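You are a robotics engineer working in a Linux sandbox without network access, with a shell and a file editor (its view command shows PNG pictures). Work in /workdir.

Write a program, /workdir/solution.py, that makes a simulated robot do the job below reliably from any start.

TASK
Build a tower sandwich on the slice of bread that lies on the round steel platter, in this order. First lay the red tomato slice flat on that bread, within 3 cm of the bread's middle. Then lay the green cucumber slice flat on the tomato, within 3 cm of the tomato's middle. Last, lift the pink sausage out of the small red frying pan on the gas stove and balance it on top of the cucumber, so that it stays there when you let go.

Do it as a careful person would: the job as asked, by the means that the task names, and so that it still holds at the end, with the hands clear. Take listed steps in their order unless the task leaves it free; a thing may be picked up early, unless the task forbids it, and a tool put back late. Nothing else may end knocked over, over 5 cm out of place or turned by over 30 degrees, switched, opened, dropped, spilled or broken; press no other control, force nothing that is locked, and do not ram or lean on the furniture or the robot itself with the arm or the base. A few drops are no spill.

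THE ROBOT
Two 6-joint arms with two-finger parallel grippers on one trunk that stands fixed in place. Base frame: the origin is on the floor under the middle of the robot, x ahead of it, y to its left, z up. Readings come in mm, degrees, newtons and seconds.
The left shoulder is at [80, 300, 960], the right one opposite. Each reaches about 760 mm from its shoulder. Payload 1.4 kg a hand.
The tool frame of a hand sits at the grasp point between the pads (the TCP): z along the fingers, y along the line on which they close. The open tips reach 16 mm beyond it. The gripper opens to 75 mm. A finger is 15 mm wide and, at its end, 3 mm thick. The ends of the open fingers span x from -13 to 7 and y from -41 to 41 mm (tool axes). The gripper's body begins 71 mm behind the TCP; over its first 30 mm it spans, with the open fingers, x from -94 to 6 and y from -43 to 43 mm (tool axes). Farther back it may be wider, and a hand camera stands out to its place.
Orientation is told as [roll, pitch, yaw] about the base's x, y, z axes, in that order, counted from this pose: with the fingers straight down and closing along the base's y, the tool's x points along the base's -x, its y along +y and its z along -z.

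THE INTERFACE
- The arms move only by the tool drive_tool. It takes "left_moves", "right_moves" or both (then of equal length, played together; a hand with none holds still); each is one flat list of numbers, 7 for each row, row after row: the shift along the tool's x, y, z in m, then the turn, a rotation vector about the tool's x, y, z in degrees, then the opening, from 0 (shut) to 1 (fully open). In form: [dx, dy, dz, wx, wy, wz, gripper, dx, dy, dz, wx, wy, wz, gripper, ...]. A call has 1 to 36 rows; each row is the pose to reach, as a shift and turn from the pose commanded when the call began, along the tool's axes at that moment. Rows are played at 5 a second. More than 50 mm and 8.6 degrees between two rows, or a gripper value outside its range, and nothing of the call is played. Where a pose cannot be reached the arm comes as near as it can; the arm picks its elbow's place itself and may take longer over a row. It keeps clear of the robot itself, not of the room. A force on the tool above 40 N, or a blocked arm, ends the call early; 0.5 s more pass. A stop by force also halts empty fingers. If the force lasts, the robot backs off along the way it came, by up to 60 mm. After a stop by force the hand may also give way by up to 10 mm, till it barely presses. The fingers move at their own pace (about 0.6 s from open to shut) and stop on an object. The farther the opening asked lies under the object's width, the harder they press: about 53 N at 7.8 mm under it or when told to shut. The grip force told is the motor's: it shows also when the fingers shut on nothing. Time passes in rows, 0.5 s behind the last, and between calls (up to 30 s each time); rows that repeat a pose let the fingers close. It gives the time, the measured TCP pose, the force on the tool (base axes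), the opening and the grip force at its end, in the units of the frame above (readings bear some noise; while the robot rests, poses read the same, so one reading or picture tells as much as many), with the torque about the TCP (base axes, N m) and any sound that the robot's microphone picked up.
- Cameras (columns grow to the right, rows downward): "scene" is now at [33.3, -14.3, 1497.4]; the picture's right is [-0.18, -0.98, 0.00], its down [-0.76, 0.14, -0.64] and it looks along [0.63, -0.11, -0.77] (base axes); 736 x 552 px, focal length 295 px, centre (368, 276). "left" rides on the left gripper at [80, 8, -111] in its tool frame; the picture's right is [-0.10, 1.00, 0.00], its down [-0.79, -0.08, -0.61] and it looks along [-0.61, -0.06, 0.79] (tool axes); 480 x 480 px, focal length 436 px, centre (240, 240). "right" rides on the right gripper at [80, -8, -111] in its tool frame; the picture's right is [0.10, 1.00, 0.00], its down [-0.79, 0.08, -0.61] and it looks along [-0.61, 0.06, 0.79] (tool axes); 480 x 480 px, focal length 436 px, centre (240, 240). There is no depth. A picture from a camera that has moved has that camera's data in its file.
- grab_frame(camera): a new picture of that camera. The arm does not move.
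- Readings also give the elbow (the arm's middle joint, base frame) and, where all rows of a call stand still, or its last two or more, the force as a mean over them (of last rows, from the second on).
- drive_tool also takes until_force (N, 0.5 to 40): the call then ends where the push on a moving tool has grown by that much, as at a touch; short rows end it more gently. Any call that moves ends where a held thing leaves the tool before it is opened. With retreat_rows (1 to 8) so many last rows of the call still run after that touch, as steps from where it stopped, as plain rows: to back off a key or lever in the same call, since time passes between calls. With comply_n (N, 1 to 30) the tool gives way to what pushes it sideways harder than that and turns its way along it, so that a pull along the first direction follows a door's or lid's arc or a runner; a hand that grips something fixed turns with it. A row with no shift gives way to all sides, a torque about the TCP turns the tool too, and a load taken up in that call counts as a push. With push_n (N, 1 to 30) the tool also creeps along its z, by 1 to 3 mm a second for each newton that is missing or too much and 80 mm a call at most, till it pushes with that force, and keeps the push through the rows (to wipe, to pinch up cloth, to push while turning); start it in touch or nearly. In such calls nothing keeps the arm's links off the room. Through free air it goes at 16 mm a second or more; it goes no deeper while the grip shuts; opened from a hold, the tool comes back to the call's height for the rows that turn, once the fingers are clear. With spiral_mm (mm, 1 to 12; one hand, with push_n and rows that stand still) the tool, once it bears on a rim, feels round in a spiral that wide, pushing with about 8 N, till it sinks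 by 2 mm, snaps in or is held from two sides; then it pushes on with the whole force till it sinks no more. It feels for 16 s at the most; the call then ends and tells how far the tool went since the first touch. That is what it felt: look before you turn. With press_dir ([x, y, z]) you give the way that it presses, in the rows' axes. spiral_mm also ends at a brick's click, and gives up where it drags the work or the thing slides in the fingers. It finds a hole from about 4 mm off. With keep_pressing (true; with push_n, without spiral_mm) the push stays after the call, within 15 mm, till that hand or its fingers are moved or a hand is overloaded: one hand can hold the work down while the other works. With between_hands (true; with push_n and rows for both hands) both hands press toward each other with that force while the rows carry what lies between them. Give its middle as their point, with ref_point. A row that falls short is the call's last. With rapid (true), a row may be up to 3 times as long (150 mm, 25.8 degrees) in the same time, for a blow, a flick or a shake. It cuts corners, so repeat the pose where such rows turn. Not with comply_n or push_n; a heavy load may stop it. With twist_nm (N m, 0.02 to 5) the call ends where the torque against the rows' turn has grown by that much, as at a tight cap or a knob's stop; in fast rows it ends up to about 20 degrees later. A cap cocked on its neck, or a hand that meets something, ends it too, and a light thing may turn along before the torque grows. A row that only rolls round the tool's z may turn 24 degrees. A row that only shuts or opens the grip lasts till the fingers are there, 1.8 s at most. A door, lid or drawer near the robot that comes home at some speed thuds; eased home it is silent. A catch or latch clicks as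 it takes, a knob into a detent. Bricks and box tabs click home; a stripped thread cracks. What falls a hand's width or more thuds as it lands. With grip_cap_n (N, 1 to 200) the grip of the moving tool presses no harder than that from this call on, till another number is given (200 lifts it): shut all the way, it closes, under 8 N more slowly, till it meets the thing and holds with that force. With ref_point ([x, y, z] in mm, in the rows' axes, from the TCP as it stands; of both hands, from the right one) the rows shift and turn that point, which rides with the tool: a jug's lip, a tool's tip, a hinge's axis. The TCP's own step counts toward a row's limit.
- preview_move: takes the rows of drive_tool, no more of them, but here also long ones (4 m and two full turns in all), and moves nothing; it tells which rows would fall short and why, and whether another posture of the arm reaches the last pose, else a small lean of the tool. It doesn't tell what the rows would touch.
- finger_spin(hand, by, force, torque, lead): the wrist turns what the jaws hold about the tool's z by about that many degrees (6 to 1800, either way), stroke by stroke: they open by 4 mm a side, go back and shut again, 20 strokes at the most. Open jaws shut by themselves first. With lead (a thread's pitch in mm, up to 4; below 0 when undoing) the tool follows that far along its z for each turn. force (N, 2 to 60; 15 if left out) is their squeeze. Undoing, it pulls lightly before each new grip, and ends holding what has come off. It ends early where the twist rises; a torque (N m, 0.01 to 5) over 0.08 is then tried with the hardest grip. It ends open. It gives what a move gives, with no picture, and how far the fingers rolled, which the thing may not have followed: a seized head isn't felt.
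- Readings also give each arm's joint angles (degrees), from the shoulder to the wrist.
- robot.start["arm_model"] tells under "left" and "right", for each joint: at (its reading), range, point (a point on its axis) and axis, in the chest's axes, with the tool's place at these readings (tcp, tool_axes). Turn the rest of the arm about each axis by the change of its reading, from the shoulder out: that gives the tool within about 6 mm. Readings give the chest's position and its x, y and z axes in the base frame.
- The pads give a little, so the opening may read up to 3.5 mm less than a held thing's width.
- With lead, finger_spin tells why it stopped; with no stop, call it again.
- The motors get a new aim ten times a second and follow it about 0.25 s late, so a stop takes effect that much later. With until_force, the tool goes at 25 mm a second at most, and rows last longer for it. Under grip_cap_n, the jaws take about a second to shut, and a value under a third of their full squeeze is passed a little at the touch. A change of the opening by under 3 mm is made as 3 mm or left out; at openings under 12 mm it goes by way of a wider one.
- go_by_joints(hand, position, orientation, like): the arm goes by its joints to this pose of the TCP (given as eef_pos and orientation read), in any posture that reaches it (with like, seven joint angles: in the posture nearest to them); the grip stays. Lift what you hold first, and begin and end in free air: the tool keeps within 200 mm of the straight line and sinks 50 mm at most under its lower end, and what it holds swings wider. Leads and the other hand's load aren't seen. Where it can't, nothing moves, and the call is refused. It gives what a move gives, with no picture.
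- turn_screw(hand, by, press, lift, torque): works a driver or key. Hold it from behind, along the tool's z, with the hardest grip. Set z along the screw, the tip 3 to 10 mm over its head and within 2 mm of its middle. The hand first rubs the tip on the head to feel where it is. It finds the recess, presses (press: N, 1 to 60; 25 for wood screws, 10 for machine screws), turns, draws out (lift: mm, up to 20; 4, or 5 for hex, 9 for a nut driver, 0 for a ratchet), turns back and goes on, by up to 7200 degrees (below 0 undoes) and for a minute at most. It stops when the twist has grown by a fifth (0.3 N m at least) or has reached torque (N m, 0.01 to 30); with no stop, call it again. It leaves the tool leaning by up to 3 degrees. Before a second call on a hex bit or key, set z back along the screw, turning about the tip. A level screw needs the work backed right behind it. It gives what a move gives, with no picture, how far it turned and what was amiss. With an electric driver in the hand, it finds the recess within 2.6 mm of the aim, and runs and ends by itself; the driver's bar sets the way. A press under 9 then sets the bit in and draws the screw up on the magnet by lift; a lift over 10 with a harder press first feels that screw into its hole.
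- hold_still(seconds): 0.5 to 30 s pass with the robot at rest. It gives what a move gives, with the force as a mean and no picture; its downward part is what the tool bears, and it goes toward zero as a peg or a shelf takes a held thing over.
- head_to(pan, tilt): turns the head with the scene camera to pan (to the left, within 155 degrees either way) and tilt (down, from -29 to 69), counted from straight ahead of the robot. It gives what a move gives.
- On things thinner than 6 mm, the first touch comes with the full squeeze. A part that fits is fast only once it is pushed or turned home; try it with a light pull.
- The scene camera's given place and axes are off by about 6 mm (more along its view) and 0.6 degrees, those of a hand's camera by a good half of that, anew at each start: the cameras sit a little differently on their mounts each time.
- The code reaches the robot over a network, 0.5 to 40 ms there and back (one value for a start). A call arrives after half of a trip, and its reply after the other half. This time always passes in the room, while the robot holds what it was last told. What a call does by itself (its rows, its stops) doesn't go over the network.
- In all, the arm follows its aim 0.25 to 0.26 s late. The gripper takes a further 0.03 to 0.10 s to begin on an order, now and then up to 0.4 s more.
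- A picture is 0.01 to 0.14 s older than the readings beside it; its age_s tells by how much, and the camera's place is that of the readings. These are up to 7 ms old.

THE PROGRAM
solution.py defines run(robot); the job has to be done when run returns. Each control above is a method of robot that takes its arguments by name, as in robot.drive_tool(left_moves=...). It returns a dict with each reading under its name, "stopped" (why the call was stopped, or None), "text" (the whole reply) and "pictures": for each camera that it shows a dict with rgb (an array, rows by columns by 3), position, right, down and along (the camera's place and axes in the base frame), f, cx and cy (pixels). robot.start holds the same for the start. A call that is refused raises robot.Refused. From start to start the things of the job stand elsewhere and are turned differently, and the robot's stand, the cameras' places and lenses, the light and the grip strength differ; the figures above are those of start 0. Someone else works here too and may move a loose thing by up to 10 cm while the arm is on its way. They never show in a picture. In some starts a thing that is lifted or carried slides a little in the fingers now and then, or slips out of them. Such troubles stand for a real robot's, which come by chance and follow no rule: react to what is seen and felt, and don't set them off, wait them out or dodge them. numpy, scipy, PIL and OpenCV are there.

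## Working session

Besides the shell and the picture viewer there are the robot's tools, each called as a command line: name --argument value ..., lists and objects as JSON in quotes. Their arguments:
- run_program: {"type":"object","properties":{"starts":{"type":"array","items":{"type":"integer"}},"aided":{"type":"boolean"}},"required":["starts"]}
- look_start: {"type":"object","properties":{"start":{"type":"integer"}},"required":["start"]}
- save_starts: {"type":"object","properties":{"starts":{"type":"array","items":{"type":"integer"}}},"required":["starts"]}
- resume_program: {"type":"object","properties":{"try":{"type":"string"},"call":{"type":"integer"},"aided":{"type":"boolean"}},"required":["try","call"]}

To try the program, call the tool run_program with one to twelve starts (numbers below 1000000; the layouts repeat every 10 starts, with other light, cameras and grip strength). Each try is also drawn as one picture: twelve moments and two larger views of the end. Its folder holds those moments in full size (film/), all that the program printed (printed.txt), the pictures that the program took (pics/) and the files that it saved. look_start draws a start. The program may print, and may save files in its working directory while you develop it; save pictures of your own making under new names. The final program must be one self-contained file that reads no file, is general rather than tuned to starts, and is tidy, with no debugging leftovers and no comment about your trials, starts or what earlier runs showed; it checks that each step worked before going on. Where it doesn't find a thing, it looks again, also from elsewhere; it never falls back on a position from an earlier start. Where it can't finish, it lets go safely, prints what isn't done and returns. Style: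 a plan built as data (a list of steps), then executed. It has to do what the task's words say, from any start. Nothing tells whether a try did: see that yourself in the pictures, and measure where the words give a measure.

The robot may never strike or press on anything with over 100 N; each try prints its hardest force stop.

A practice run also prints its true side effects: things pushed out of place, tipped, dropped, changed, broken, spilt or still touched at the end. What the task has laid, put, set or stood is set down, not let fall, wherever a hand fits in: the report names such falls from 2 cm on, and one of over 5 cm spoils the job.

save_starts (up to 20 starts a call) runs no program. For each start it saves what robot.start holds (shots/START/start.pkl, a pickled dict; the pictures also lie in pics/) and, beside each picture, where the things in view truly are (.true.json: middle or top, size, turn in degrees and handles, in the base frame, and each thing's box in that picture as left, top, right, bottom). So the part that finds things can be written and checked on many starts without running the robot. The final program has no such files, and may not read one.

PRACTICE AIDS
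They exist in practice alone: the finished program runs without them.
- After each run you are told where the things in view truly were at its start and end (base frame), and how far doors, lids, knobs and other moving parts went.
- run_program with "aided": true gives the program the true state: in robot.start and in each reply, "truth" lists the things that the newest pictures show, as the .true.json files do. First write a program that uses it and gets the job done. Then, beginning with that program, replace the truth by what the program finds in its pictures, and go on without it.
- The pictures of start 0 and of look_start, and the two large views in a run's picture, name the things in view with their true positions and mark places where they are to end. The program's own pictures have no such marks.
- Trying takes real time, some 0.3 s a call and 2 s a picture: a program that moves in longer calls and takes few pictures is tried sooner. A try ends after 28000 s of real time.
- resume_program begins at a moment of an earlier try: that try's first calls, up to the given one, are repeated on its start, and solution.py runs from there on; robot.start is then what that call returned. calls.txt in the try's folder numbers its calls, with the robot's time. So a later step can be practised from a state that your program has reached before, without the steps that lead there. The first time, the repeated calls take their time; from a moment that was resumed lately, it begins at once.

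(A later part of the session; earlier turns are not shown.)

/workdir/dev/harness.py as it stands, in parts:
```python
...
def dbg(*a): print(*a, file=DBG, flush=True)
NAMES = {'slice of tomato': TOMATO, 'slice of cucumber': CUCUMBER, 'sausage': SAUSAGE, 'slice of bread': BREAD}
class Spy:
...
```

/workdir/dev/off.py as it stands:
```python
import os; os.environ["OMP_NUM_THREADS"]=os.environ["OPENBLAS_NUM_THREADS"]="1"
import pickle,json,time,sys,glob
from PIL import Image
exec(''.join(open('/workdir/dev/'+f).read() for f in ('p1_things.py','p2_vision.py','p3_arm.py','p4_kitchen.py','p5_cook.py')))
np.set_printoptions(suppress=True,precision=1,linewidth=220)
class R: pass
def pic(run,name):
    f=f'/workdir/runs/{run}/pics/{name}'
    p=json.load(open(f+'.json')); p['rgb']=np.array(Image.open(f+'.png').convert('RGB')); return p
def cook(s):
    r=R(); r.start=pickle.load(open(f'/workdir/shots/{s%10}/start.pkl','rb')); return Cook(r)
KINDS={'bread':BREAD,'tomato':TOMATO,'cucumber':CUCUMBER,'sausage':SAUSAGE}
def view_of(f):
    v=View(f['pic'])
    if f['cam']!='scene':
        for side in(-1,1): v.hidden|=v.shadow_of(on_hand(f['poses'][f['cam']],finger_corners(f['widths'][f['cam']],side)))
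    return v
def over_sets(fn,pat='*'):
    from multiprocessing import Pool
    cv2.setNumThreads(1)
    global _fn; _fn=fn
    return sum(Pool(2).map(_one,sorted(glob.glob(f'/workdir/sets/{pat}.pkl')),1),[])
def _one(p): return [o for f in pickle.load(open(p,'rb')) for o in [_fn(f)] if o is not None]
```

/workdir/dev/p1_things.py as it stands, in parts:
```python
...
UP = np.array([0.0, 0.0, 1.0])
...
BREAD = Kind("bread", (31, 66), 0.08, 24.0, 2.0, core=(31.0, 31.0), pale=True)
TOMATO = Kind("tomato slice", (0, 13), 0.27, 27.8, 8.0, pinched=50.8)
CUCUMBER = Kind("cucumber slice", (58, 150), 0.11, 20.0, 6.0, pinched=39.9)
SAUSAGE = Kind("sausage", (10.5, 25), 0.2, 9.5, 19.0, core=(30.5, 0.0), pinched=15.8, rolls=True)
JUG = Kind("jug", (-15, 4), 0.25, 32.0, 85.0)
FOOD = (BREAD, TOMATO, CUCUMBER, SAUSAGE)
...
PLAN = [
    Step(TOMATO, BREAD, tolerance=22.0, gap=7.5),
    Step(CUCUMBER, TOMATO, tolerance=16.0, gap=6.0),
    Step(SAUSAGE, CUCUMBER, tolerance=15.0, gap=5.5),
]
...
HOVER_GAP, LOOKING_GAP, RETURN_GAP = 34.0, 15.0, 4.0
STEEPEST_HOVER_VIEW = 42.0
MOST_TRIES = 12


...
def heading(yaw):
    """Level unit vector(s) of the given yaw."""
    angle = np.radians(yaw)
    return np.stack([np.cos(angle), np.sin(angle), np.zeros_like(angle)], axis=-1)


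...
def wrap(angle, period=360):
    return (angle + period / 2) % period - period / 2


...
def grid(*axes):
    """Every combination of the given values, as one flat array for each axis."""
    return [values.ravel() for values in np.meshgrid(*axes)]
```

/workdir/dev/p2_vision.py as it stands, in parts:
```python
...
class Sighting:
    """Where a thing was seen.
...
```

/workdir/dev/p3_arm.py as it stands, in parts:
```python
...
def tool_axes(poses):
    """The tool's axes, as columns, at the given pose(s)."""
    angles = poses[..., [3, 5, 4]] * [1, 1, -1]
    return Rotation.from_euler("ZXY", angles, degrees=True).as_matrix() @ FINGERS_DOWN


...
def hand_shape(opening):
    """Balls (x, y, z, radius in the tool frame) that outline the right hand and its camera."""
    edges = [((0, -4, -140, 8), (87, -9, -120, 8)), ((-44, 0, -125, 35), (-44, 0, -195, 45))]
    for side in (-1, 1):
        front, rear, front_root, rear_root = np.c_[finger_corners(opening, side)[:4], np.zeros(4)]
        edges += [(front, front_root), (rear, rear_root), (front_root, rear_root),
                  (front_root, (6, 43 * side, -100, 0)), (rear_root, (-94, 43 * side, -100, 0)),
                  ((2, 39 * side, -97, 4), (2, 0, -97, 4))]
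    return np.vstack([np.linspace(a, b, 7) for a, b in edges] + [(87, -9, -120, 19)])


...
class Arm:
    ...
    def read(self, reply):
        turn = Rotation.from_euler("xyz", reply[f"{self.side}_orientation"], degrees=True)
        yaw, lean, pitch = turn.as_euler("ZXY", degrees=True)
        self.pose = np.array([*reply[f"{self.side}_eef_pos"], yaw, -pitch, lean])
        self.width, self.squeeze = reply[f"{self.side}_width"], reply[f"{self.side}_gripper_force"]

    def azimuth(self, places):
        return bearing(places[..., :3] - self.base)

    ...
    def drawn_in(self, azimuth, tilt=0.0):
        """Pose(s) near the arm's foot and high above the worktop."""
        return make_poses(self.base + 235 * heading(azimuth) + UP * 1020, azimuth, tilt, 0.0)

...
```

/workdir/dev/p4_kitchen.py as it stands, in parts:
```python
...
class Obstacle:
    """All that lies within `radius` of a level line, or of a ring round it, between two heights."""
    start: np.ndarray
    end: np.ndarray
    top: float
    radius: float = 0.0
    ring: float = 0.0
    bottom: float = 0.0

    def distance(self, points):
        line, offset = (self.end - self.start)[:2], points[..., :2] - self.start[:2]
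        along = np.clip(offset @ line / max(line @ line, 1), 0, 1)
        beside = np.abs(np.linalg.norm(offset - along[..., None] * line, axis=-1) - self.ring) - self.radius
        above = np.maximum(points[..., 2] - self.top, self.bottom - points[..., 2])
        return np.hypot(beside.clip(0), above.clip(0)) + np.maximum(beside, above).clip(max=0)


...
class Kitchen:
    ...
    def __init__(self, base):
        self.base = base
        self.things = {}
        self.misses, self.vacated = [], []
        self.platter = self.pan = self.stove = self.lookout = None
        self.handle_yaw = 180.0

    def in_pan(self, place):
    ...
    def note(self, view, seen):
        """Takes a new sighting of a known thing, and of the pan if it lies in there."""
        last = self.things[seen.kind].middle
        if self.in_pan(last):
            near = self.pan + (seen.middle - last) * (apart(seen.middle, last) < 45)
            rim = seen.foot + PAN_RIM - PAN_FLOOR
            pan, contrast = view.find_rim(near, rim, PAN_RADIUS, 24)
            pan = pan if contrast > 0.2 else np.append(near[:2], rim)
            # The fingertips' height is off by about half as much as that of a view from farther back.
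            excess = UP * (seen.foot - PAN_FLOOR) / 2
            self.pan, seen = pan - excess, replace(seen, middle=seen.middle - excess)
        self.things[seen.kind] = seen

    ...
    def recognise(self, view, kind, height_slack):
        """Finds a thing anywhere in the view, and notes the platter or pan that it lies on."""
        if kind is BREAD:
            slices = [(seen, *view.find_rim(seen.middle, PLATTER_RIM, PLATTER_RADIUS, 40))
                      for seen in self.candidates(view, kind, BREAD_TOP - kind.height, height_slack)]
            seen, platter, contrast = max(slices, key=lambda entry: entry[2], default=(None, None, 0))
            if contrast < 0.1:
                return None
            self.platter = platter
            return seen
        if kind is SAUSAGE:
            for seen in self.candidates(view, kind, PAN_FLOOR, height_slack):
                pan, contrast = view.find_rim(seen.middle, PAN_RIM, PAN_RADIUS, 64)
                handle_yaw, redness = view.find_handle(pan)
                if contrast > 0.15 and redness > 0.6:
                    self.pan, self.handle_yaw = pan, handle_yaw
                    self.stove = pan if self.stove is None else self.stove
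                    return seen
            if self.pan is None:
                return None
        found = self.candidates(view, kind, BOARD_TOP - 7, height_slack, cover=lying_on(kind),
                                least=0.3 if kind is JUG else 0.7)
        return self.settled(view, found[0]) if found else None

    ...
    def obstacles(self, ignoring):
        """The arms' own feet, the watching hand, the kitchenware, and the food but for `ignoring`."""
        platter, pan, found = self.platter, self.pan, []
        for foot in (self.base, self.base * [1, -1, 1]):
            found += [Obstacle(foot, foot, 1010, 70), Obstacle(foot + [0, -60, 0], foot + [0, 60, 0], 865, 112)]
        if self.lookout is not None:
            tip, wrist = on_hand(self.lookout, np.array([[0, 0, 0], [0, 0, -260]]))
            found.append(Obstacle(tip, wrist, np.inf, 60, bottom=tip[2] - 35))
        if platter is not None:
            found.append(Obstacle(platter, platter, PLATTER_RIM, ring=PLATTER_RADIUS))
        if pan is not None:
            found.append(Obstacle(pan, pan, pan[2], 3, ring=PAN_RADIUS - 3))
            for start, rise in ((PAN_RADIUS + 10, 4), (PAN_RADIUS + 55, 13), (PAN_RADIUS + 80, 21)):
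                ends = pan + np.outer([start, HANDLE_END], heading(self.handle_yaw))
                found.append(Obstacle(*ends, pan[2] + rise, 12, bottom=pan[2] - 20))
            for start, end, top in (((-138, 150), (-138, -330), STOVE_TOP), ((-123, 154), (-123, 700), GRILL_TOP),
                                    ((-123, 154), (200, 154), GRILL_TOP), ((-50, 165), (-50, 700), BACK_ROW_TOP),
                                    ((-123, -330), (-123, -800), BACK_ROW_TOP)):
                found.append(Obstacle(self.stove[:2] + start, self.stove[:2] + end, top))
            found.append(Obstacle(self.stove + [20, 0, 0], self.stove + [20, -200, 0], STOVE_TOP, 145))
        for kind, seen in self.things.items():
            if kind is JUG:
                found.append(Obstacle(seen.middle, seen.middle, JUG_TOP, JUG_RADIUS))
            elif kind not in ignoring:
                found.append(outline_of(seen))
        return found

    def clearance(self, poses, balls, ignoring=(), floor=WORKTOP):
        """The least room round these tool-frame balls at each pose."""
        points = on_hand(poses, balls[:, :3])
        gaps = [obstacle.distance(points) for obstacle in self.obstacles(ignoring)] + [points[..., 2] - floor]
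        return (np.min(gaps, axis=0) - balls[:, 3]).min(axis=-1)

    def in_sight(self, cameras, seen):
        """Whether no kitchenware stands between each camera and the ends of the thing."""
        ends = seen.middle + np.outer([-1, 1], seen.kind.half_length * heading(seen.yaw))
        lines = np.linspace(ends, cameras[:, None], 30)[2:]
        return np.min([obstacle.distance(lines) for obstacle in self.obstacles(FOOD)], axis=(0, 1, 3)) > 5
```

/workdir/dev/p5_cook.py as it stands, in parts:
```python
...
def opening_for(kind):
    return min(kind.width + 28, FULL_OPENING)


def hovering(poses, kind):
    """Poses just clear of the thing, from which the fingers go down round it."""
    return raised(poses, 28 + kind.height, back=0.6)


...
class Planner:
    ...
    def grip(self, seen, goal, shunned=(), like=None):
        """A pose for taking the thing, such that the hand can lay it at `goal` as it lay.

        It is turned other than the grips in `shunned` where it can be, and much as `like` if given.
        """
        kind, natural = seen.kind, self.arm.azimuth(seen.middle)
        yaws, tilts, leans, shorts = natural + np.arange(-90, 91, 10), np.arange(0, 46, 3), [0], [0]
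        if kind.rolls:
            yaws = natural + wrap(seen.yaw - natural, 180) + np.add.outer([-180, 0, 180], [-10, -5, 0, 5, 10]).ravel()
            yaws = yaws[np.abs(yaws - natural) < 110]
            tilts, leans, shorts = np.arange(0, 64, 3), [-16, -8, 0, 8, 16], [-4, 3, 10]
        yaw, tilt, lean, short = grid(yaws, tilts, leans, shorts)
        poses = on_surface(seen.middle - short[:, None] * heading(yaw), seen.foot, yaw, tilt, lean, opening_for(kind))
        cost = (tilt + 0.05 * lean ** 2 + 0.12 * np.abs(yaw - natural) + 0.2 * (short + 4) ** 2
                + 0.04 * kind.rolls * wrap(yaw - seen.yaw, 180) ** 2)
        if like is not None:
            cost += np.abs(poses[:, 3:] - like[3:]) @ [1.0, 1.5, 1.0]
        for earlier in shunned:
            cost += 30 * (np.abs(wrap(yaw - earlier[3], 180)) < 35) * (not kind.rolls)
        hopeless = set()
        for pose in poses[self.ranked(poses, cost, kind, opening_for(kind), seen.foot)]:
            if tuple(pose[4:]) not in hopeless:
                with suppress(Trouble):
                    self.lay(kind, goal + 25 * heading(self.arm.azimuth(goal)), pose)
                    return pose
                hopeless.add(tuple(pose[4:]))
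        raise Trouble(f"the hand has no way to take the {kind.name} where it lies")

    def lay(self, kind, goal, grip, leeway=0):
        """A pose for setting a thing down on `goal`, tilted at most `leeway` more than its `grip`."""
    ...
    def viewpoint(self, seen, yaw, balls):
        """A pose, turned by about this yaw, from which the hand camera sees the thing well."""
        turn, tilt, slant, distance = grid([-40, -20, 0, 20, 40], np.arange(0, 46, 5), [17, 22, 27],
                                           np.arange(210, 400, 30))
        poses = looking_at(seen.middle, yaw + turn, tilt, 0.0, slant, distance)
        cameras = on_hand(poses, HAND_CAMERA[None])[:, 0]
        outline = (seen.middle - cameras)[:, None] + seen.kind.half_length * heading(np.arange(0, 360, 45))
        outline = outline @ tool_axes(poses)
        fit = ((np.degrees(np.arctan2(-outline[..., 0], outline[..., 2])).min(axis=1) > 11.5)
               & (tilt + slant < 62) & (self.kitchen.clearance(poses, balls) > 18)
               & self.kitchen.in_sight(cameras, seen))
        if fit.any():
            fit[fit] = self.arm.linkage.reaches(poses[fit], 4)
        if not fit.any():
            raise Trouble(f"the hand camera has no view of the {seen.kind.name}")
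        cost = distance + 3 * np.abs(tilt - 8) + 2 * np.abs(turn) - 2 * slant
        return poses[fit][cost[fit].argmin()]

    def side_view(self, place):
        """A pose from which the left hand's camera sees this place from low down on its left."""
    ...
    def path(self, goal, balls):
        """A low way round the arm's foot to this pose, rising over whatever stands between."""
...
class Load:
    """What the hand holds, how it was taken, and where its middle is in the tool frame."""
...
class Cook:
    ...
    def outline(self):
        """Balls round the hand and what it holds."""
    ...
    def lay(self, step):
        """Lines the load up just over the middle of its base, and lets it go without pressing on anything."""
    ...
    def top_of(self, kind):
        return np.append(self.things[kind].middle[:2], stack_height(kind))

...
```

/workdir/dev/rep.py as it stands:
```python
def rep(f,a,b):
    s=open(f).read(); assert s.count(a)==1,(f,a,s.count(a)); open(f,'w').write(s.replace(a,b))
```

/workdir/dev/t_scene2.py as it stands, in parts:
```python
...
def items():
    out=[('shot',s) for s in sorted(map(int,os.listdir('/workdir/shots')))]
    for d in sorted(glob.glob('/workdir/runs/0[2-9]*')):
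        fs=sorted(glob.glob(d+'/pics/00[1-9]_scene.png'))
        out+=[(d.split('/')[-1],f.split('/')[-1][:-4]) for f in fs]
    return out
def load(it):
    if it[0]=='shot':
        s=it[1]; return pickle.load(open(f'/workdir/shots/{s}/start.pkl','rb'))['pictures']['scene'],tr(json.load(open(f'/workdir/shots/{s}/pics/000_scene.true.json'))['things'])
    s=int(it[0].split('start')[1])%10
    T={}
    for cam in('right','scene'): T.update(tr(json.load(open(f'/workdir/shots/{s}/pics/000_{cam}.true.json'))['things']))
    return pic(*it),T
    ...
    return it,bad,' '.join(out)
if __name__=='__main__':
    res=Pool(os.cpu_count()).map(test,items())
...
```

View /workdir/view/a.png

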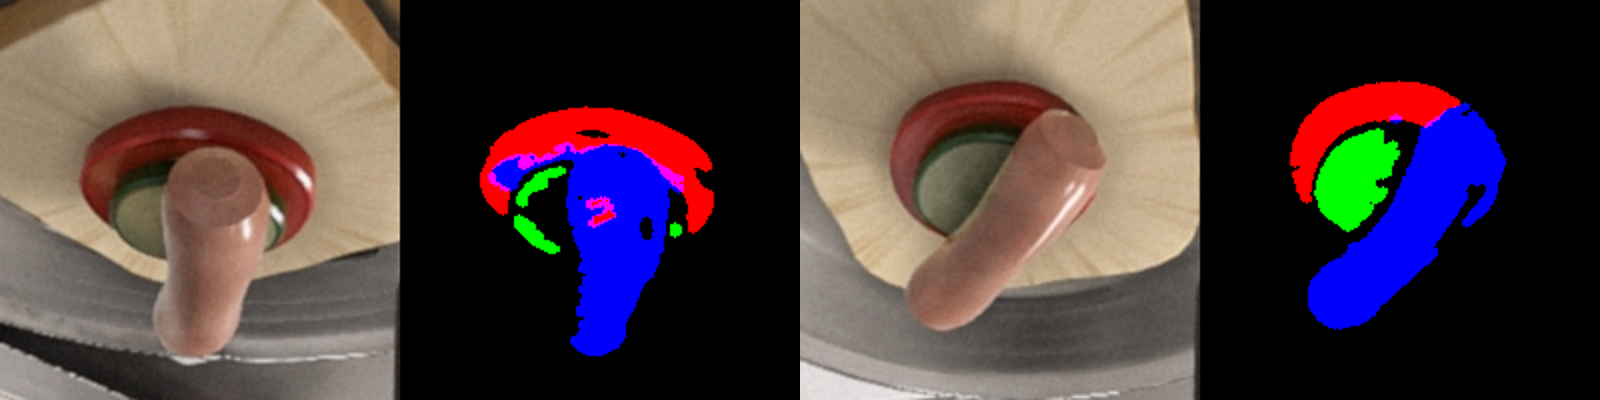

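```bash
cd /workdir/dev; cat > moved.py <<'E'
import sys,pickle,glob,numpy as np
n=0
for d in sorted(sum([glob.glob(f'/workdir/runs/{p}*/log.pkl') for p in sys.argv[1:]],[])):
    L=pickle.load(open(d,'rb')); P={}; near={}; hand=None; n+=1
    for r in L:
        if 'right_eef_pos' in r: hand=np.array(r['right_eef_pos']); t=r['t']
        for k in P: near[k]=min(near.get(k,1e9),np.linalg.norm(P[k]-hand))
        for x in r.get('truth') or []:
            k=x['name']; c=np.array(x.get('centre') or [0,0,0])
            if 'bread' in k and (c[2]>900 or c[1]>200): continue
            if k in P and np.linalg.norm(c-P[k])>8 and near[k]>60 and np.linalg.norm(c-hand)>60: print(d.split('/')[-2],r.get('n'),f't{t:.0f}',k,P[k],c,'hand',hand.round(),'nearest',round(near[k]))
            P[k]=c; near[k]=np.linalg.norm(c-hand)
print(n,'runs')
E
python3 moved.py 0 | cut -c1-200 | head -40
```

```text
002_start1 None t6 steel dish [ 457. -855.  825.] [ 458. -855.  816.] hand [ 378. -501.  953.] nearest 385
002_start1 None t6 steel dish [ 458. -855.  816.] [ 457. -855.  825.] hand [ 378. -501.  953.] nearest 388
002_start1 None t6 steel dish [ 457. -855.  825.] [ 458. -855.  816.] hand [ 378. -501.  953.] nearest 385
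002_start1 None t8 steel dish [ 458. -855.  816.] [ 457. -855.  825.] hand [ 422. -530.  882.] nearest 334
002_start1 None t8 steel dish [ 457. -855.  825.] [ 458. -855.  816.] hand [ 422. -530.  882.] nearest 332
002_start1 None t8 steel dish [ 458. -855.  816.] [ 457. -855.  825.] hand [ 422. -530.  882.] nearest 334
002_start1 None t8 steel dish [ 457. -855.  825.] [ 458. -855.  816.] hand [ 422. -530.  882.] nearest 332
004_start0 None t9 steel dish [ 457. -855.  825.] [ 458. -855.  816.] hand [ 353. -448.  907.] nearest 429
004_start0 None t9 steel dish [ 458. -855.  816.] [ 457. -855.  825.] hand [ 353. -448.  907.] nearest 431
004_start0 None t9 steel dish [ 457. -855.  825.] [ 458. -855.  816.] hand [ 353. -448.  907.] nearest 429
004_start0 None t11 steel dish [ 458. -855.  816.] [ 457. -855.  825.] hand [ 407. -439.  858.] nearest 421
004_start0 None t11 steel dish [ 457. -855.  825.] [ 458. -855.  816.] hand [ 407. -439.  858.] nearest 420
004_start0 None t11 steel dish [ 458. -855.  816.] [ 457. -855.  825.] hand [ 407. -439.  858.] nearest 421
004_start0 None t11 steel dish [ 457. -855.  825.] [ 458. -855.  816.] hand [ 407. -439.  858.] nearest 420
004_start0 None t13 steel dish [ 458. -855.  816.] [ 457. -855.  825.] hand [ 411. -441.  817.] nearest 416
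004_start0 None t13 steel dish [ 457. -855.  825.] [ 458. -855.  816.] hand [ 411. -441.  817.] nearest 416
004_start0 None t13 steel dish [ 458. -855.  816.] [ 457. -855.  825.] hand [ 411. -441.  817.] nearest 416
004_start0 None t13 steel dish [ 457. -855.  825.] [ 458. -855.  816.] hand [ 411. -441.  817.] nearest 416
004_start13 None t6 steel dish [ 357. -855.  825.] [ 358. -855.  816.] hand [ 218. -520. 1020.] nearest 412
004_start13 None t10 sausage [ 639. -349.  905.] [ 644. -343.  903.] hand [ 305. -392.  906.] nearest 322
004_start2 None t4 steel dish [ 357. -855.  825.] [ 358. -855.  816.] hand [ 218. -519. 1020.] nearest 413
004_start2 None t9 steel dish [ 358. -855.  816.] [ 357. -855.  825.] hand [ 305. -487.  905.] nearest 383
004_start2 None t9 steel dish [ 357. -855.  825.] [ 358. -855.  816.] hand [ 305. -487.  905.] nearest 381
004_start2 None t9 steel dish [ 358. -855.  816.] [ 357. -855.  825.] hand [ 305. -487.  905.] nearest 383
004_start2 None t9 steel dish [ 357. -855.  825.] [ 358. -855.  816.] hand [ 305. -487.  905.] nearest 381
004_start2 None t10 steel dish [ 358. -855.  816.] [ 357. -855.  825.] hand [ 362. -488.  857.] nearest 369
004_start2 None t10 steel dish [ 357. -855.  825.] [ 358. -855.  816.] hand [ 362. -488.  857.] nearest 368
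004_start2 None t10 steel dish [ 358. -855.  816.] [ 357. -855.  825.] hand [ 362. -488.  857.] nearest 369
004_start2 None t10 steel dish [ 357. -855.  825.] [ 358. -855.  816.] hand [ 362. -488.  857.] nearest 368
004_start2 None t13 steel dish [ 358. -855.  816.] [ 357. -855.  825.] hand [ 363. -489.  817.] nearest 366
004_start2 None t13 steel dish [ 357. -855.  825.] [ 358. -855.  816.] hand [ 363. -489.  817.] nearest 366
004_start2 None t13 steel dish [ 358. -855.  816.] [ 357. -855.  825.] hand [ 363. -489.  817.] nearest 366
004_start2 None t13 steel dish [ 357. -855.  825.] [ 358. -855.  816.] hand [ 363. -489.  817.] nearest 366
004_start4 None t6 steel dish [ 457. -805.  825.] [ 458. -805.  816.] hand [ 216. -519. 1019.] nearest 421
004_start4 None t8 steel dish [ 458. -805.  816.] [ 457. -805.  825.] hand [ 415. -428.  966.] nearest 408
004_start4 None t8 steel dish [ 457. -805.  825.] [ 458. -805.  816.] hand [ 415. -428.  966.] nearest 405
004_start4 None t8 steel dish [ 458. -805.  816.] [ 457. -805.  825.] hand [ 415. -428.  966.] nearest 408
004_start4 None t8 steel dish [ 457. -805.  825.] [ 458. -805.  816.] hand [ 415. -428.  966.] nearest 405
004_start4 None t10 steel dish [ 458. -805.  816.] [ 457. -805.  825.] hand [ 451. -410.  909.] nearest 405
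004_start4 None t11 steel dish [ 457. -805.  825.] [ 458. -805.  816.] hand [ 432. -466.  908.] nearest 349Traceback (most recent call last):
  File "/workdir/dev/moved.py", line 11, in <module>
    if k in P and np.linalg.norm(c-P[k])>8 and near[k]>60 and np.linalg.norm(c-hand)>60: print(d.split('/')[-2],r.get('n'),f't{t:.0f}',k,P[k],c,'hand',hand.round(),'nearest',round(near[k]))
                                                                                         ~~~~~^^^^^^^^^^^^^^^^^^^^^^^^^^^^^^^^^^^^^^^^^^^^^^^^^^^^^^^^^^^^^^^^^^^^^^^^^^^^^^^^^^^^^^^^^^^^^^^
BrokenPipeError: [Errno 32] Broken pipe
```

```bash
cd /workdir/dev; python3 moved.py 0 | grep -v 'steel dish' | sed 's/slice of //; s/  */ /g' | cut -c1-150 | awk '{k=$1 $4; if(c[k]++<2) print}' | head -50
```

```text
004_start13 None t10 sausage [ 639. -349. 905.] [ 644. -343. 903.] hand [ 305. -392. 906.] nearest 322
004_start8 None t16 sausage [ 588. -298. 903.] [ 578. -304. 903.] hand [ 275. -195. 856.] nearest 333
004_start8 None t16 red frying pan [ 501. -270. 920.] [ 513. -240. 920.] hand [ 275. -195. 856.] nearest 246
004_start8 None t20 sausage [ 576. -305. 903.] [ 563. -310. 907.] hand [ 266. -184. 835.] nearest 325
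004_start8 None t25 red frying pan [ 513. -237. 920.] [ 506. -233. 912.] hand [ 301. -115. 886.] nearest 247
007_start2 385 t502 steel platter [368. -27. 825.] [367. -36. 825.] hand [386. -94. 846.] nearest 73
008_start2 138 t188 tomato [367. -25. 834.] [370. -8. 834.] hand [448. 37. 853.] nearest 87
008_start2 138 t188 bread [368. -26. 824.] [371. -9. 824.] hand [448. 37. 853.] nearest 91
008_start2 138 t188 sausage [376. -26. 849.] [381. -12. 848.] hand [448. 37. 853.] nearest 79
008_start2 138 t188 steel platter [368. -25. 825.] [372. -8. 825.] hand [448. 37. 853.] nearest 90
008_start2 145 t198 sausage [380. -10. 848.] [385. -20. 847.] hand [441. 27. 841.] nearest 72
009_start4 225 t341 red frying pan [ 652. -270. 920.] [ 644. -278. 906.] hand [ 509. -270. 842.] nearest 163
009_start4 230 t350 red frying pan [ 646. -280. 913.] [ 650. -279. 920.] hand [ 294. -291. 1020.] nearest 152
020_start9 149 t188 sausage [378. -48. 847.] [402. -90. 832.] hand [341. -51. 919.] nearest 79
021_start5 323 t457 tomato [372. -44. 835.] [366. -52. 834.] hand [308. -57. 856.] nearest 63
021_start5 323 t457 bread [377. -47. 825.] [371. -54. 824.] hand [308. -57. 856.] nearest 71
021_start5 323 t457 steel platter [400. -34. 826.] [393. -39. 825.] hand [308. -57. 856.] nearest 93
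021_start5 331 t472 tomato [373. -53. 834.] [387. -51. 835.] hand [305. -64. 857.] nearest 70
021_start5 331 t472 bread [375. -55. 824.] [389. -53. 824.] hand [305. -64. 857.] nearest 76
022_start114 153 t193 sausage [489. -27. 839.] [493. -34. 837.] hand [441. -15. 920.] nearest 95
022_start114 154 t196 sausage [493. -34. 837.] [497. -42. 831.] hand [434. 4. 930.] nearest 100
022_start115 71 t97 steel platter [461. -36. 853.] [464. -32. 846.] hand [ 458. -102. 844.] nearest 67
022_start115 76 t104 bread [466. -33. 844.] [473. -27. 824.] hand [ 439. -106. 864.] nearest 69
022_start115 76 t104 steel platter [464. -29. 846.] [472. -23. 825.] hand [ 439. -106. 864.] nearest 73
65 runs
```

```bash
cd /workdir/dev; python3 - <<'E'
from rep import rep
rep('p4_kitchen.py','''        self.handle_yaw = 180.0
''','''        self.handle_yaw, self.pan_doubt = 180.0, 0.0
''')
rep('p4_kitchen.py','''            self.pan, seen = pan - excess, replace(seen, middle=seen.middle - excess)
''','''            self.pan, self.pan_doubt, seen = pan - excess, 0.0, replace(seen, middle=seen.middle - excess)
''')
rep('p4_kitchen.py','''                    self.pan, self.handle_yaw = pan, handle_yaw
''','''                    self.pan, self.handle_yaw, self.pan_doubt = pan, handle_yaw, DISTANT_VIEW_DOUBT
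''')
rep('p4_kitchen.py','''                found.append(Obstacle(*ends, pan[2] + rise, 12, bottom=pan[2] - 20))
''','''                found.append(Obstacle(*ends, pan[2] + rise, 12, bottom=pan[2] - 20, doubt=self.pan_doubt))
''')
rep('p4_kitchen.py','''    """All that lies within `radius` of a level line, or of a ring round it, between two heights."""''',
'''    """All that lies within `radius` of a level line, or of a ring round it, between two heights.

    Its place may be off by `doubt`, which counts for less the nearer the hand has to go.
    """''')
rep('p4_kitchen.py','''    bottom: float = 0.0
''','''    bottom: float = 0.0
    doubt: float = 0.0
''')
rep('p4_kitchen.py','''        return np.hypot(beside.clip(0), above.clip(0)) + np.maximum(beside, above).clip(max=0)
''','''        gap = np.hypot(beside.clip(0), above.clip(0)) + np.maximum(beside, above).clip(max=0)
        return gap - np.clip(0.6 * gap, 0, self.doubt)
''')
rep('p1_things.py','''STEEPEST_HOVER_VIEW = 42.0
''','''STEEPEST_HOVER_VIEW = 42.0
DISTANT_VIEW_DOUBT = 28.0
''')
E
cat > t_move.py <<'E'
exec(open('off.py').read())
from multiprocessing import Pool
TOM=[(410,-439),(452,-552),(363,-488),(360,-377),(491,-456),(412,-505),(381,-441),(473,-439),(224,-364),(343,-414)]
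OFF=[(0,0),(0,0),(-100,0),(-100,0),(0,50),(0,0),(-50,50),(-50,50),(-150,50),(-100,0)]
def world(s):
    c=cook(s); o=np.array([*OFF[s%10],0.]); K=c.kitchen
    K.platter=o+[468,-25,837]; K.stove=o+[728,-328,930]; K.pan=K.stove.copy(); K.handle_yaw=173; K.pan_doubt=DISTANT_VIEW_DOUBT
    for k,p,y in((BREAD,o+[468,-27,829],0),(TOMATO,np.array([*TOM[s%10],804.]),0),(CUCUMBER,o+[420,-220,817],0),(SAUSAGE,o+[738,-348,903],-41),(JUG,o+[452,-680,862],0)): c.things[k]=Sighting(k,p,y)
    return c
def trial(c,st):
    P=c.planner; a=c.arm; o={}
    def go(g):
        p=P.path(g,c.outline()); a.pose=a.aim=g; return max(q[2] for q in p)
    for e in PLAN[:PLAN.index(st)]: c.things[e.thing]=Sighting(e.thing,c.top_of(e.base)+UP*e.thing.height/2)
    try:
        l=c.left_arm; l.pose=l.aim=l.drawn_in(68.); g=c.left_planner.side_view(c.top_of(BREAD)); c.left_planner.path(g,hand_shape(75)); c.kitchen.lookout=g
        a.pose=a.aim=a.drawn_in(-88.); a.width=opening_for(st.thing); goal=c.top_of(st.base); seen=c.things[st.thing]
        v=P.viewpoint(seen,a.azimuth(seen.middle),c.outline()); go(v)
        if st.thing is SAUSAGE: c.kitchen.pan_doubt=0
        g=P.grip(seen,goal); o['grip']=g[3:].round(); o['room']=c.kitchen.clearance(g[None],hand_shape(a.width),FOOD,floor=0).round()[0]
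        if g[4]>STEEPEST_HOVER_VIEW: go(P.viewpoint(seen,g[3],c.outline()))
        go(hovering(g,st.thing))
        c.load=Load(st.thing,g,(seen.middle-g[:3])@tool_axes(g)); del c.things[st.thing]; a.width=st.thing.pinched
        l=P.lay(st.thing,goal,g,6); o['z']=round(go(hovering(l,st.thing))); o['lay']=l[3:].round()
        c.load=None; c.things[st.thing]=Sighting(st.thing,goal+UP*st.thing.height/2,l[3]); a.width=75
        go(P.viewpoint(c.things[BREAD],l[3],c.outline())); go(a.drawn_in(np.clip(a.azimuth(a.pose),-40,30)))
        return 'ok',o
    except Trouble as e: return str(e),o
def job(j):
    s,name,d,yaw=j; c=world(s); k=KINDS.get(name); d=np.array([*d,0.])
    if name=='bread':
        c.things[BREAD].middle+=d; c.kitchen.platter+=d; st=PLAN[yaw]
    elif name=='pan':
        c.things[SAUSAGE].middle+=d; c.kitchen.pan+=d; st=PLAN[2]
    else:
        st=[p for p in PLAN if p.thing is k][0]
        if k is SAUSAGE and yaw is not None: c.things[k].middle=np.append(c.kitchen.pan[:2],903)+d; c.things[k].yaw=yaw
        else: c.things[k].middle+=d
    return j,*trial(c,st)
if __name__=='__main__':
    mode=sys.argv[1]; ring=lambda r,n:[tuple((r*heading(a))[:2].round()) for a in np.arange(0,360,360/n)]
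    if mode=='base': jobs=[(s,k,(0,0),None) for s in range(10) for k in('tomato','cucumber','sausage') if k=='tomato' or s in(0,2,4,7,8)]
    if mode=='sau': jobs=[(s,'sausage',d,y) for s in(0,4,7,8) for d in [(0,0)]+ring(45,6) for y in(-41,0,45,90)]
    if mode=='slices': jobs=[(s,k,d,None) for s in(0,1,3,4,7,8) for d in ring(90,8) for k in('tomato','cucumber')]
    if mode=='bread': jobs=[(s,'bread',d,i) for s in(0,4,8) for d in ring(70,6) for i in(0,2)]
    if mode=='pan': jobs=[(s,'pan',d,None) for s in(0,4,8) for d in ring(60,6)]
    res=Pool(2).map(job,jobs,1); import collections
    for j,r,o in res:
        if r!='ok' or mode=='base': print(j[0],j[1][:3],[int(x) for x in j[2]],j[3],r[:45],*[f'{k}={v}' for k,v in o.items()])
    print(collections.Counter(r for _,r,_ in res))
E
time python3 t_move.py base; time python3 t_move.py sau | sed 's/the hand //; s/ where it.*//' | cut -c1-90
```

```text
0 tom [0, 0] None ok grip=[-22.  12.   0.] room=58.0 z=1001 lay=[34. 12.  0.]
0 cuc [0, 0] None ok grip=[43. 12.  0.] room=13.0 z=889 lay=[34. 12.  0.]
0 sau [0, 0] None ok grip=[-36.  57.   8.] room=11.0 z=977 lay=[34. 57.  8.]
1 tom [0, 0] None ok grip=[-93.  18.   0.] room=20.0 z=1028 lay=[34. 18.  0.]
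2 tom [0, 0] None ok grip=[-32.   0.   0.] room=18.0 z=1019 lay=[42.  0.  0.]
2 cuc [0, 0] None ok grip=[67.  0.  0.] room=17.0 z=888 lay=[42.  0.  0.]
2 sau [0, 0] None ok grip=[-41.  33.   8.] room=24.0 z=977 lay=[42. 33.  8.]
3 tom [0, 0] None ok grip=[-54.   0.   0.] room=13.0 z=1019 lay=[42.  0.  0.]
4 tom [0, 0] None ok grip=[-20.  18.   0.] room=30.0 z=1028 lay=[38. 18.  0.]
4 cuc [0, 0] None ok grip=[-50.  18.   0.] room=22.0 z=889 lay=[38. 18.  0.]
4 sau [0, 0] None ok grip=[-36.  57.   8.] room=11.0 z=977 lay=[38. 57.  8.]
5 tom [0, 0] None ok grip=[-30.  12.   0.] room=22.0 z=962 lay=[34. 12.  0.]
6 tom [0, 0] None ok grip=[-24.  12.   0.] room=42.0 z=1027 lay=[42. 12.  0.]
7 tom [0, 0] None ok grip=[ 1. 18.  0.] room=19.0 z=1028 lay=[42. 18.  0.]
7 cuc [0, 0] None ok grip=[43. 12.  0.] room=13.0 z=889 lay=[42. 12.  0.]
7 sau [0, 0] None ok grip=[-41.  48.   8.] room=18.0 z=978 lay=[42. 48.  8.]
8 tom [0, 0] None ok grip=[9. 0. 0.] room=19.0 z=1023 lay=[45.  0.  0.]
8 cuc [0, 0] None ok grip=[72.  0.  0.] room=18.0 z=888 lay=[51.  0.  0.]
8 sau [0, 0] None ok grip=[-41.  21.   8.] room=19.0 z=985 lay=[51. 21.  8.]
9 tom [0, 0] None ok grip=[-22.   0.   0.] room=29.0 z=1020 lay=[42.  0.  0.]
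Counter({'ok': 20})
0 sau [0, 0] 90 has no way to take the sausage where
0 sau [45, 0] 90 has no way to take the sausage where
0 sau [23, 39] 90 has no way to take the sausage where
0 sau [-22, 39] 0 camera has no view of the sausage
0 sau [-22, 39] 45 camera has no view of the sausage
0 sau [-22, 39] 90 has no way to take the sausage where
0 sau [-45, 0] -41 camera has no view of the sausage
0 sau [-45, 0] 0 camera has no view of the sausage
0 sau [-45, 0] 45 camera has no view of the sausage
0 sau [-45, 0] 90 camera has no view of the sausage
0 sau [-23, -39] 0 camera has no view of the sausage
0 sau [-23, -39] 45 has no way to take the sausage where
0 sau [-23, -39] 90 has no way to take the sausage where
0 sau [23, -39] 90 has no way to take the sausage where
4 sau [0, 0] 90 has no way to take the sausage where
4 sau [45, 0] 90 has no way to take the sausage where
4 sau [23, 39] 90 has no way to take the sausage where
4 sau [-22, 39] -41 camera has no view of the sausage
4 sau [-22, 39] 0 camera has no view of the sausage
4 sau [-22, 39] 45 camera has no view of the sausage
4 sau [-22, 39] 90 has no way to take the sausage where
4 sau [-45, 0] -41 camera has no view of the sausage
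4 sau [-45, 0] 0 camera has no view of the sausage
4 sau [-45, 0] 45 camera has no view of the sausage
4 sau [-45, 0] 90 camera has no view of the sausage
4 sau [-23, -39] -41 has no way to take the sausage where
4 sau [-23, -39] 0 camera has no view of the sausage
4 sau [-23, -39] 90 camera has no view of the sausage
4 sau [23, -39] 90 has no way to take the sausage where
7 sau [0, 0] 90 has no way to take the sausage where
7 sau [45, 0] 90 has no way to take the sausage where
7 sau [23, 39] 90 has no way to take the sausage where
7 sau [-22, 39] -41 camera has no view of the sausage
7 sau [-22, 39] 0 camera has no view of the sausage
7 sau [-22, 39] 90 has no way to take the sausage where
7 sau [-45, 0] -41 camera has no view of the sausage
7 sau [-45, 0] 0 camera has no view of the sausage
7 sau [-45, 0] 45 camera has no view of the sausage
7 sau [-45, 0] 90 has no way to take the sausage where
7 sau [-23, -39] 0 camera has no view of the sausage
7 sau [-23, -39] 90 has no way to take the sausage where
7 sau [23, -39] 90 has no way to take the sausage where
8 sau [-45, 0] -41 camera has no view of the sausage
8 sau [-45, 0] 45 camera has no view of the sausage
8 sau [-45, 0] 90 has no way to take the sausage where
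Counter({'ok': 67, 'camera has no view of the sausage': 24, 'the hand has no way to take t
real	0m20.928s
user	0m38.875s
sys	0m1.057s

real	1m57.603s
user	3m43.162s
sys	0m6.524s
```

```bash
cd /workdir/dev; python3 - <<'E'
from rep import rep
rep('p3_arm.py','''                  ((2, 39 * side, -97, 4), (2, 0, -97, 4))]
''','''                  ((2, 39 * side, -97, 4), (2, 0, -97, 4)), ((6, 43 * side, -100, 0), (-94, 43 * side, -100, 0))]
        edges += [((-94, 43 * side, back, 0), (-94, 0, back, 0)) for back in (-71, -100)]
''')
rep('p5_cook.py','''            yaws = natural + wrap(seen.yaw - natural, 180) + np.add.outer([-180, 0, 180], [-10, -5, 0, 5, 10]).ravel()
''','''            askew = np.add.outer([-180, 0, 180], [-45, -32, -20, -10, -5, 0, 5, 10, 20, 32, 45]).ravel()
            yaws = natural + wrap(seen.yaw - natural, 180) + askew
''')
rep('p5_cook.py','''        turn, tilt, slant, distance = grid([-40, -20, 0, 20, 40], np.arange(0, 46, 5), [17, 22, 27],
                                           np.arange(210, 400, 30))
''','''        turn, tilt, slant, distance = grid(np.arange(-60, 61, 20), np.arange(0, 46, 5), [17, 22, 27],
                                           np.arange(210, 430, 30))
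''')
rep('p5_cook.py','''               & (tilt + slant < 62) & (self.kitchen.clearance(poses, balls) > 18)
               & self.kitchen.in_sight(cameras, seen))
''','''               & (tilt + slant < 62) & (self.kitchen.clearance(poses, balls) > 18))
''')
rep('p5_cook.py','''        cost = distance + 3 * np.abs(tilt - 8) + 2 * np.abs(turn) - 2 * slant
''','''        cost = (distance + 3 * np.abs(tilt - 8) + 2 * np.abs(turn) - 2 * slant
                + 60 * (5 - self.kitchen.sight_room(cameras, seen)).clip(0))
''')
rep('p4_kitchen.py','''    def in_sight(self, cameras, seen):
        """Whether no kitchenware stands between each camera and the ends of the thing."""
        ends = seen.middle + np.outer([-1, 1], seen.kind.half_length * heading(seen.yaw))
        lines = np.linspace(ends, cameras[:, None], 30)[2:]
        return np.min([obstacle.distance(lines) for obstacle in self.obstacles(FOOD)], axis=(0, 1, 3)) > 5
''','''    def sight_room(self, cameras, seen):
        """By how much the lines from each camera to the ends of the thing miss the kitchenware."""
        ends = seen.middle + np.outer([-1, 1], seen.kind.half_length * heading(seen.yaw))
        lines = np.linspace(ends, cameras[:, None], 50)[2:]
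        return np.min([obstacle.distance(lines) for obstacle in self.obstacles(FOOD)], axis=(0, 1, 3))
''')
E
time python3 t_move.py base | grep -v ' tom'; time python3 t_move.py sau | sed 's/the hand //; s/ where it.*//' | cut -c1-90
```

```text
0 cuc [0, 0] None ok grip=[43. 12.  0.] room=13.0 z=889 lay=[34. 12.  0.]
0 sau [0, 0] None ok grip=[-36.  57.   8.] room=11.0 z=977 lay=[34. 57.  8.]
2 cuc [0, 0] None ok grip=[67.  0.  0.] room=17.0 z=888 lay=[42.  0.  0.]
2 sau [0, 0] None ok grip=[-41.  33.   8.] room=24.0 z=977 lay=[42. 33.  8.]
4 cuc [0, 0] None ok grip=[40. 18.  0.] room=13.0 z=889 lay=[38. 18.  0.]
4 sau [0, 0] None ok grip=[-36.  57.   8.] room=11.0 z=977 lay=[38. 57.  8.]
7 cuc [0, 0] None ok grip=[43. 12.  0.] room=13.0 z=889 lay=[42. 12.  0.]
7 sau [0, 0] None ok grip=[-41.  48.   8.] room=18.0 z=978 lay=[42. 48.  8.]
8 cuc [0, 0] None ok grip=[72.  0.  0.] room=18.0 z=888 lay=[51.  0.  0.]
8 sau [0, 0] None ok grip=[-41.  21.   8.] room=19.0 z=985 lay=[51. 21.  8.]
Counter({'ok': 20})
0 sau [45, 0] 90 has no way to take the sausage where
0 sau [-22, 39] 90 has no way to take the sausage where
0 sau [-45, 0] 90 has no way to take the sausage where
0 sau [-23, -39] 90 has no way to take the sausage where
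4 sau [-22, 39] 90 has no way to take the sausage where
4 sau [-45, 0] 90 has no way to take the sausage where
4 sau [-23, -39] 90 has no way to take the sausage where
7 sau [-45, 0] 90 has no way to take the sausage where
Counter({'ok': 104, 'has no way to take the sausage
real	0m33.945s
user	1m1.559s
sys	0m2.332s

real	4m56.127s
user	9m15.320s
sys	0m23.692s
```

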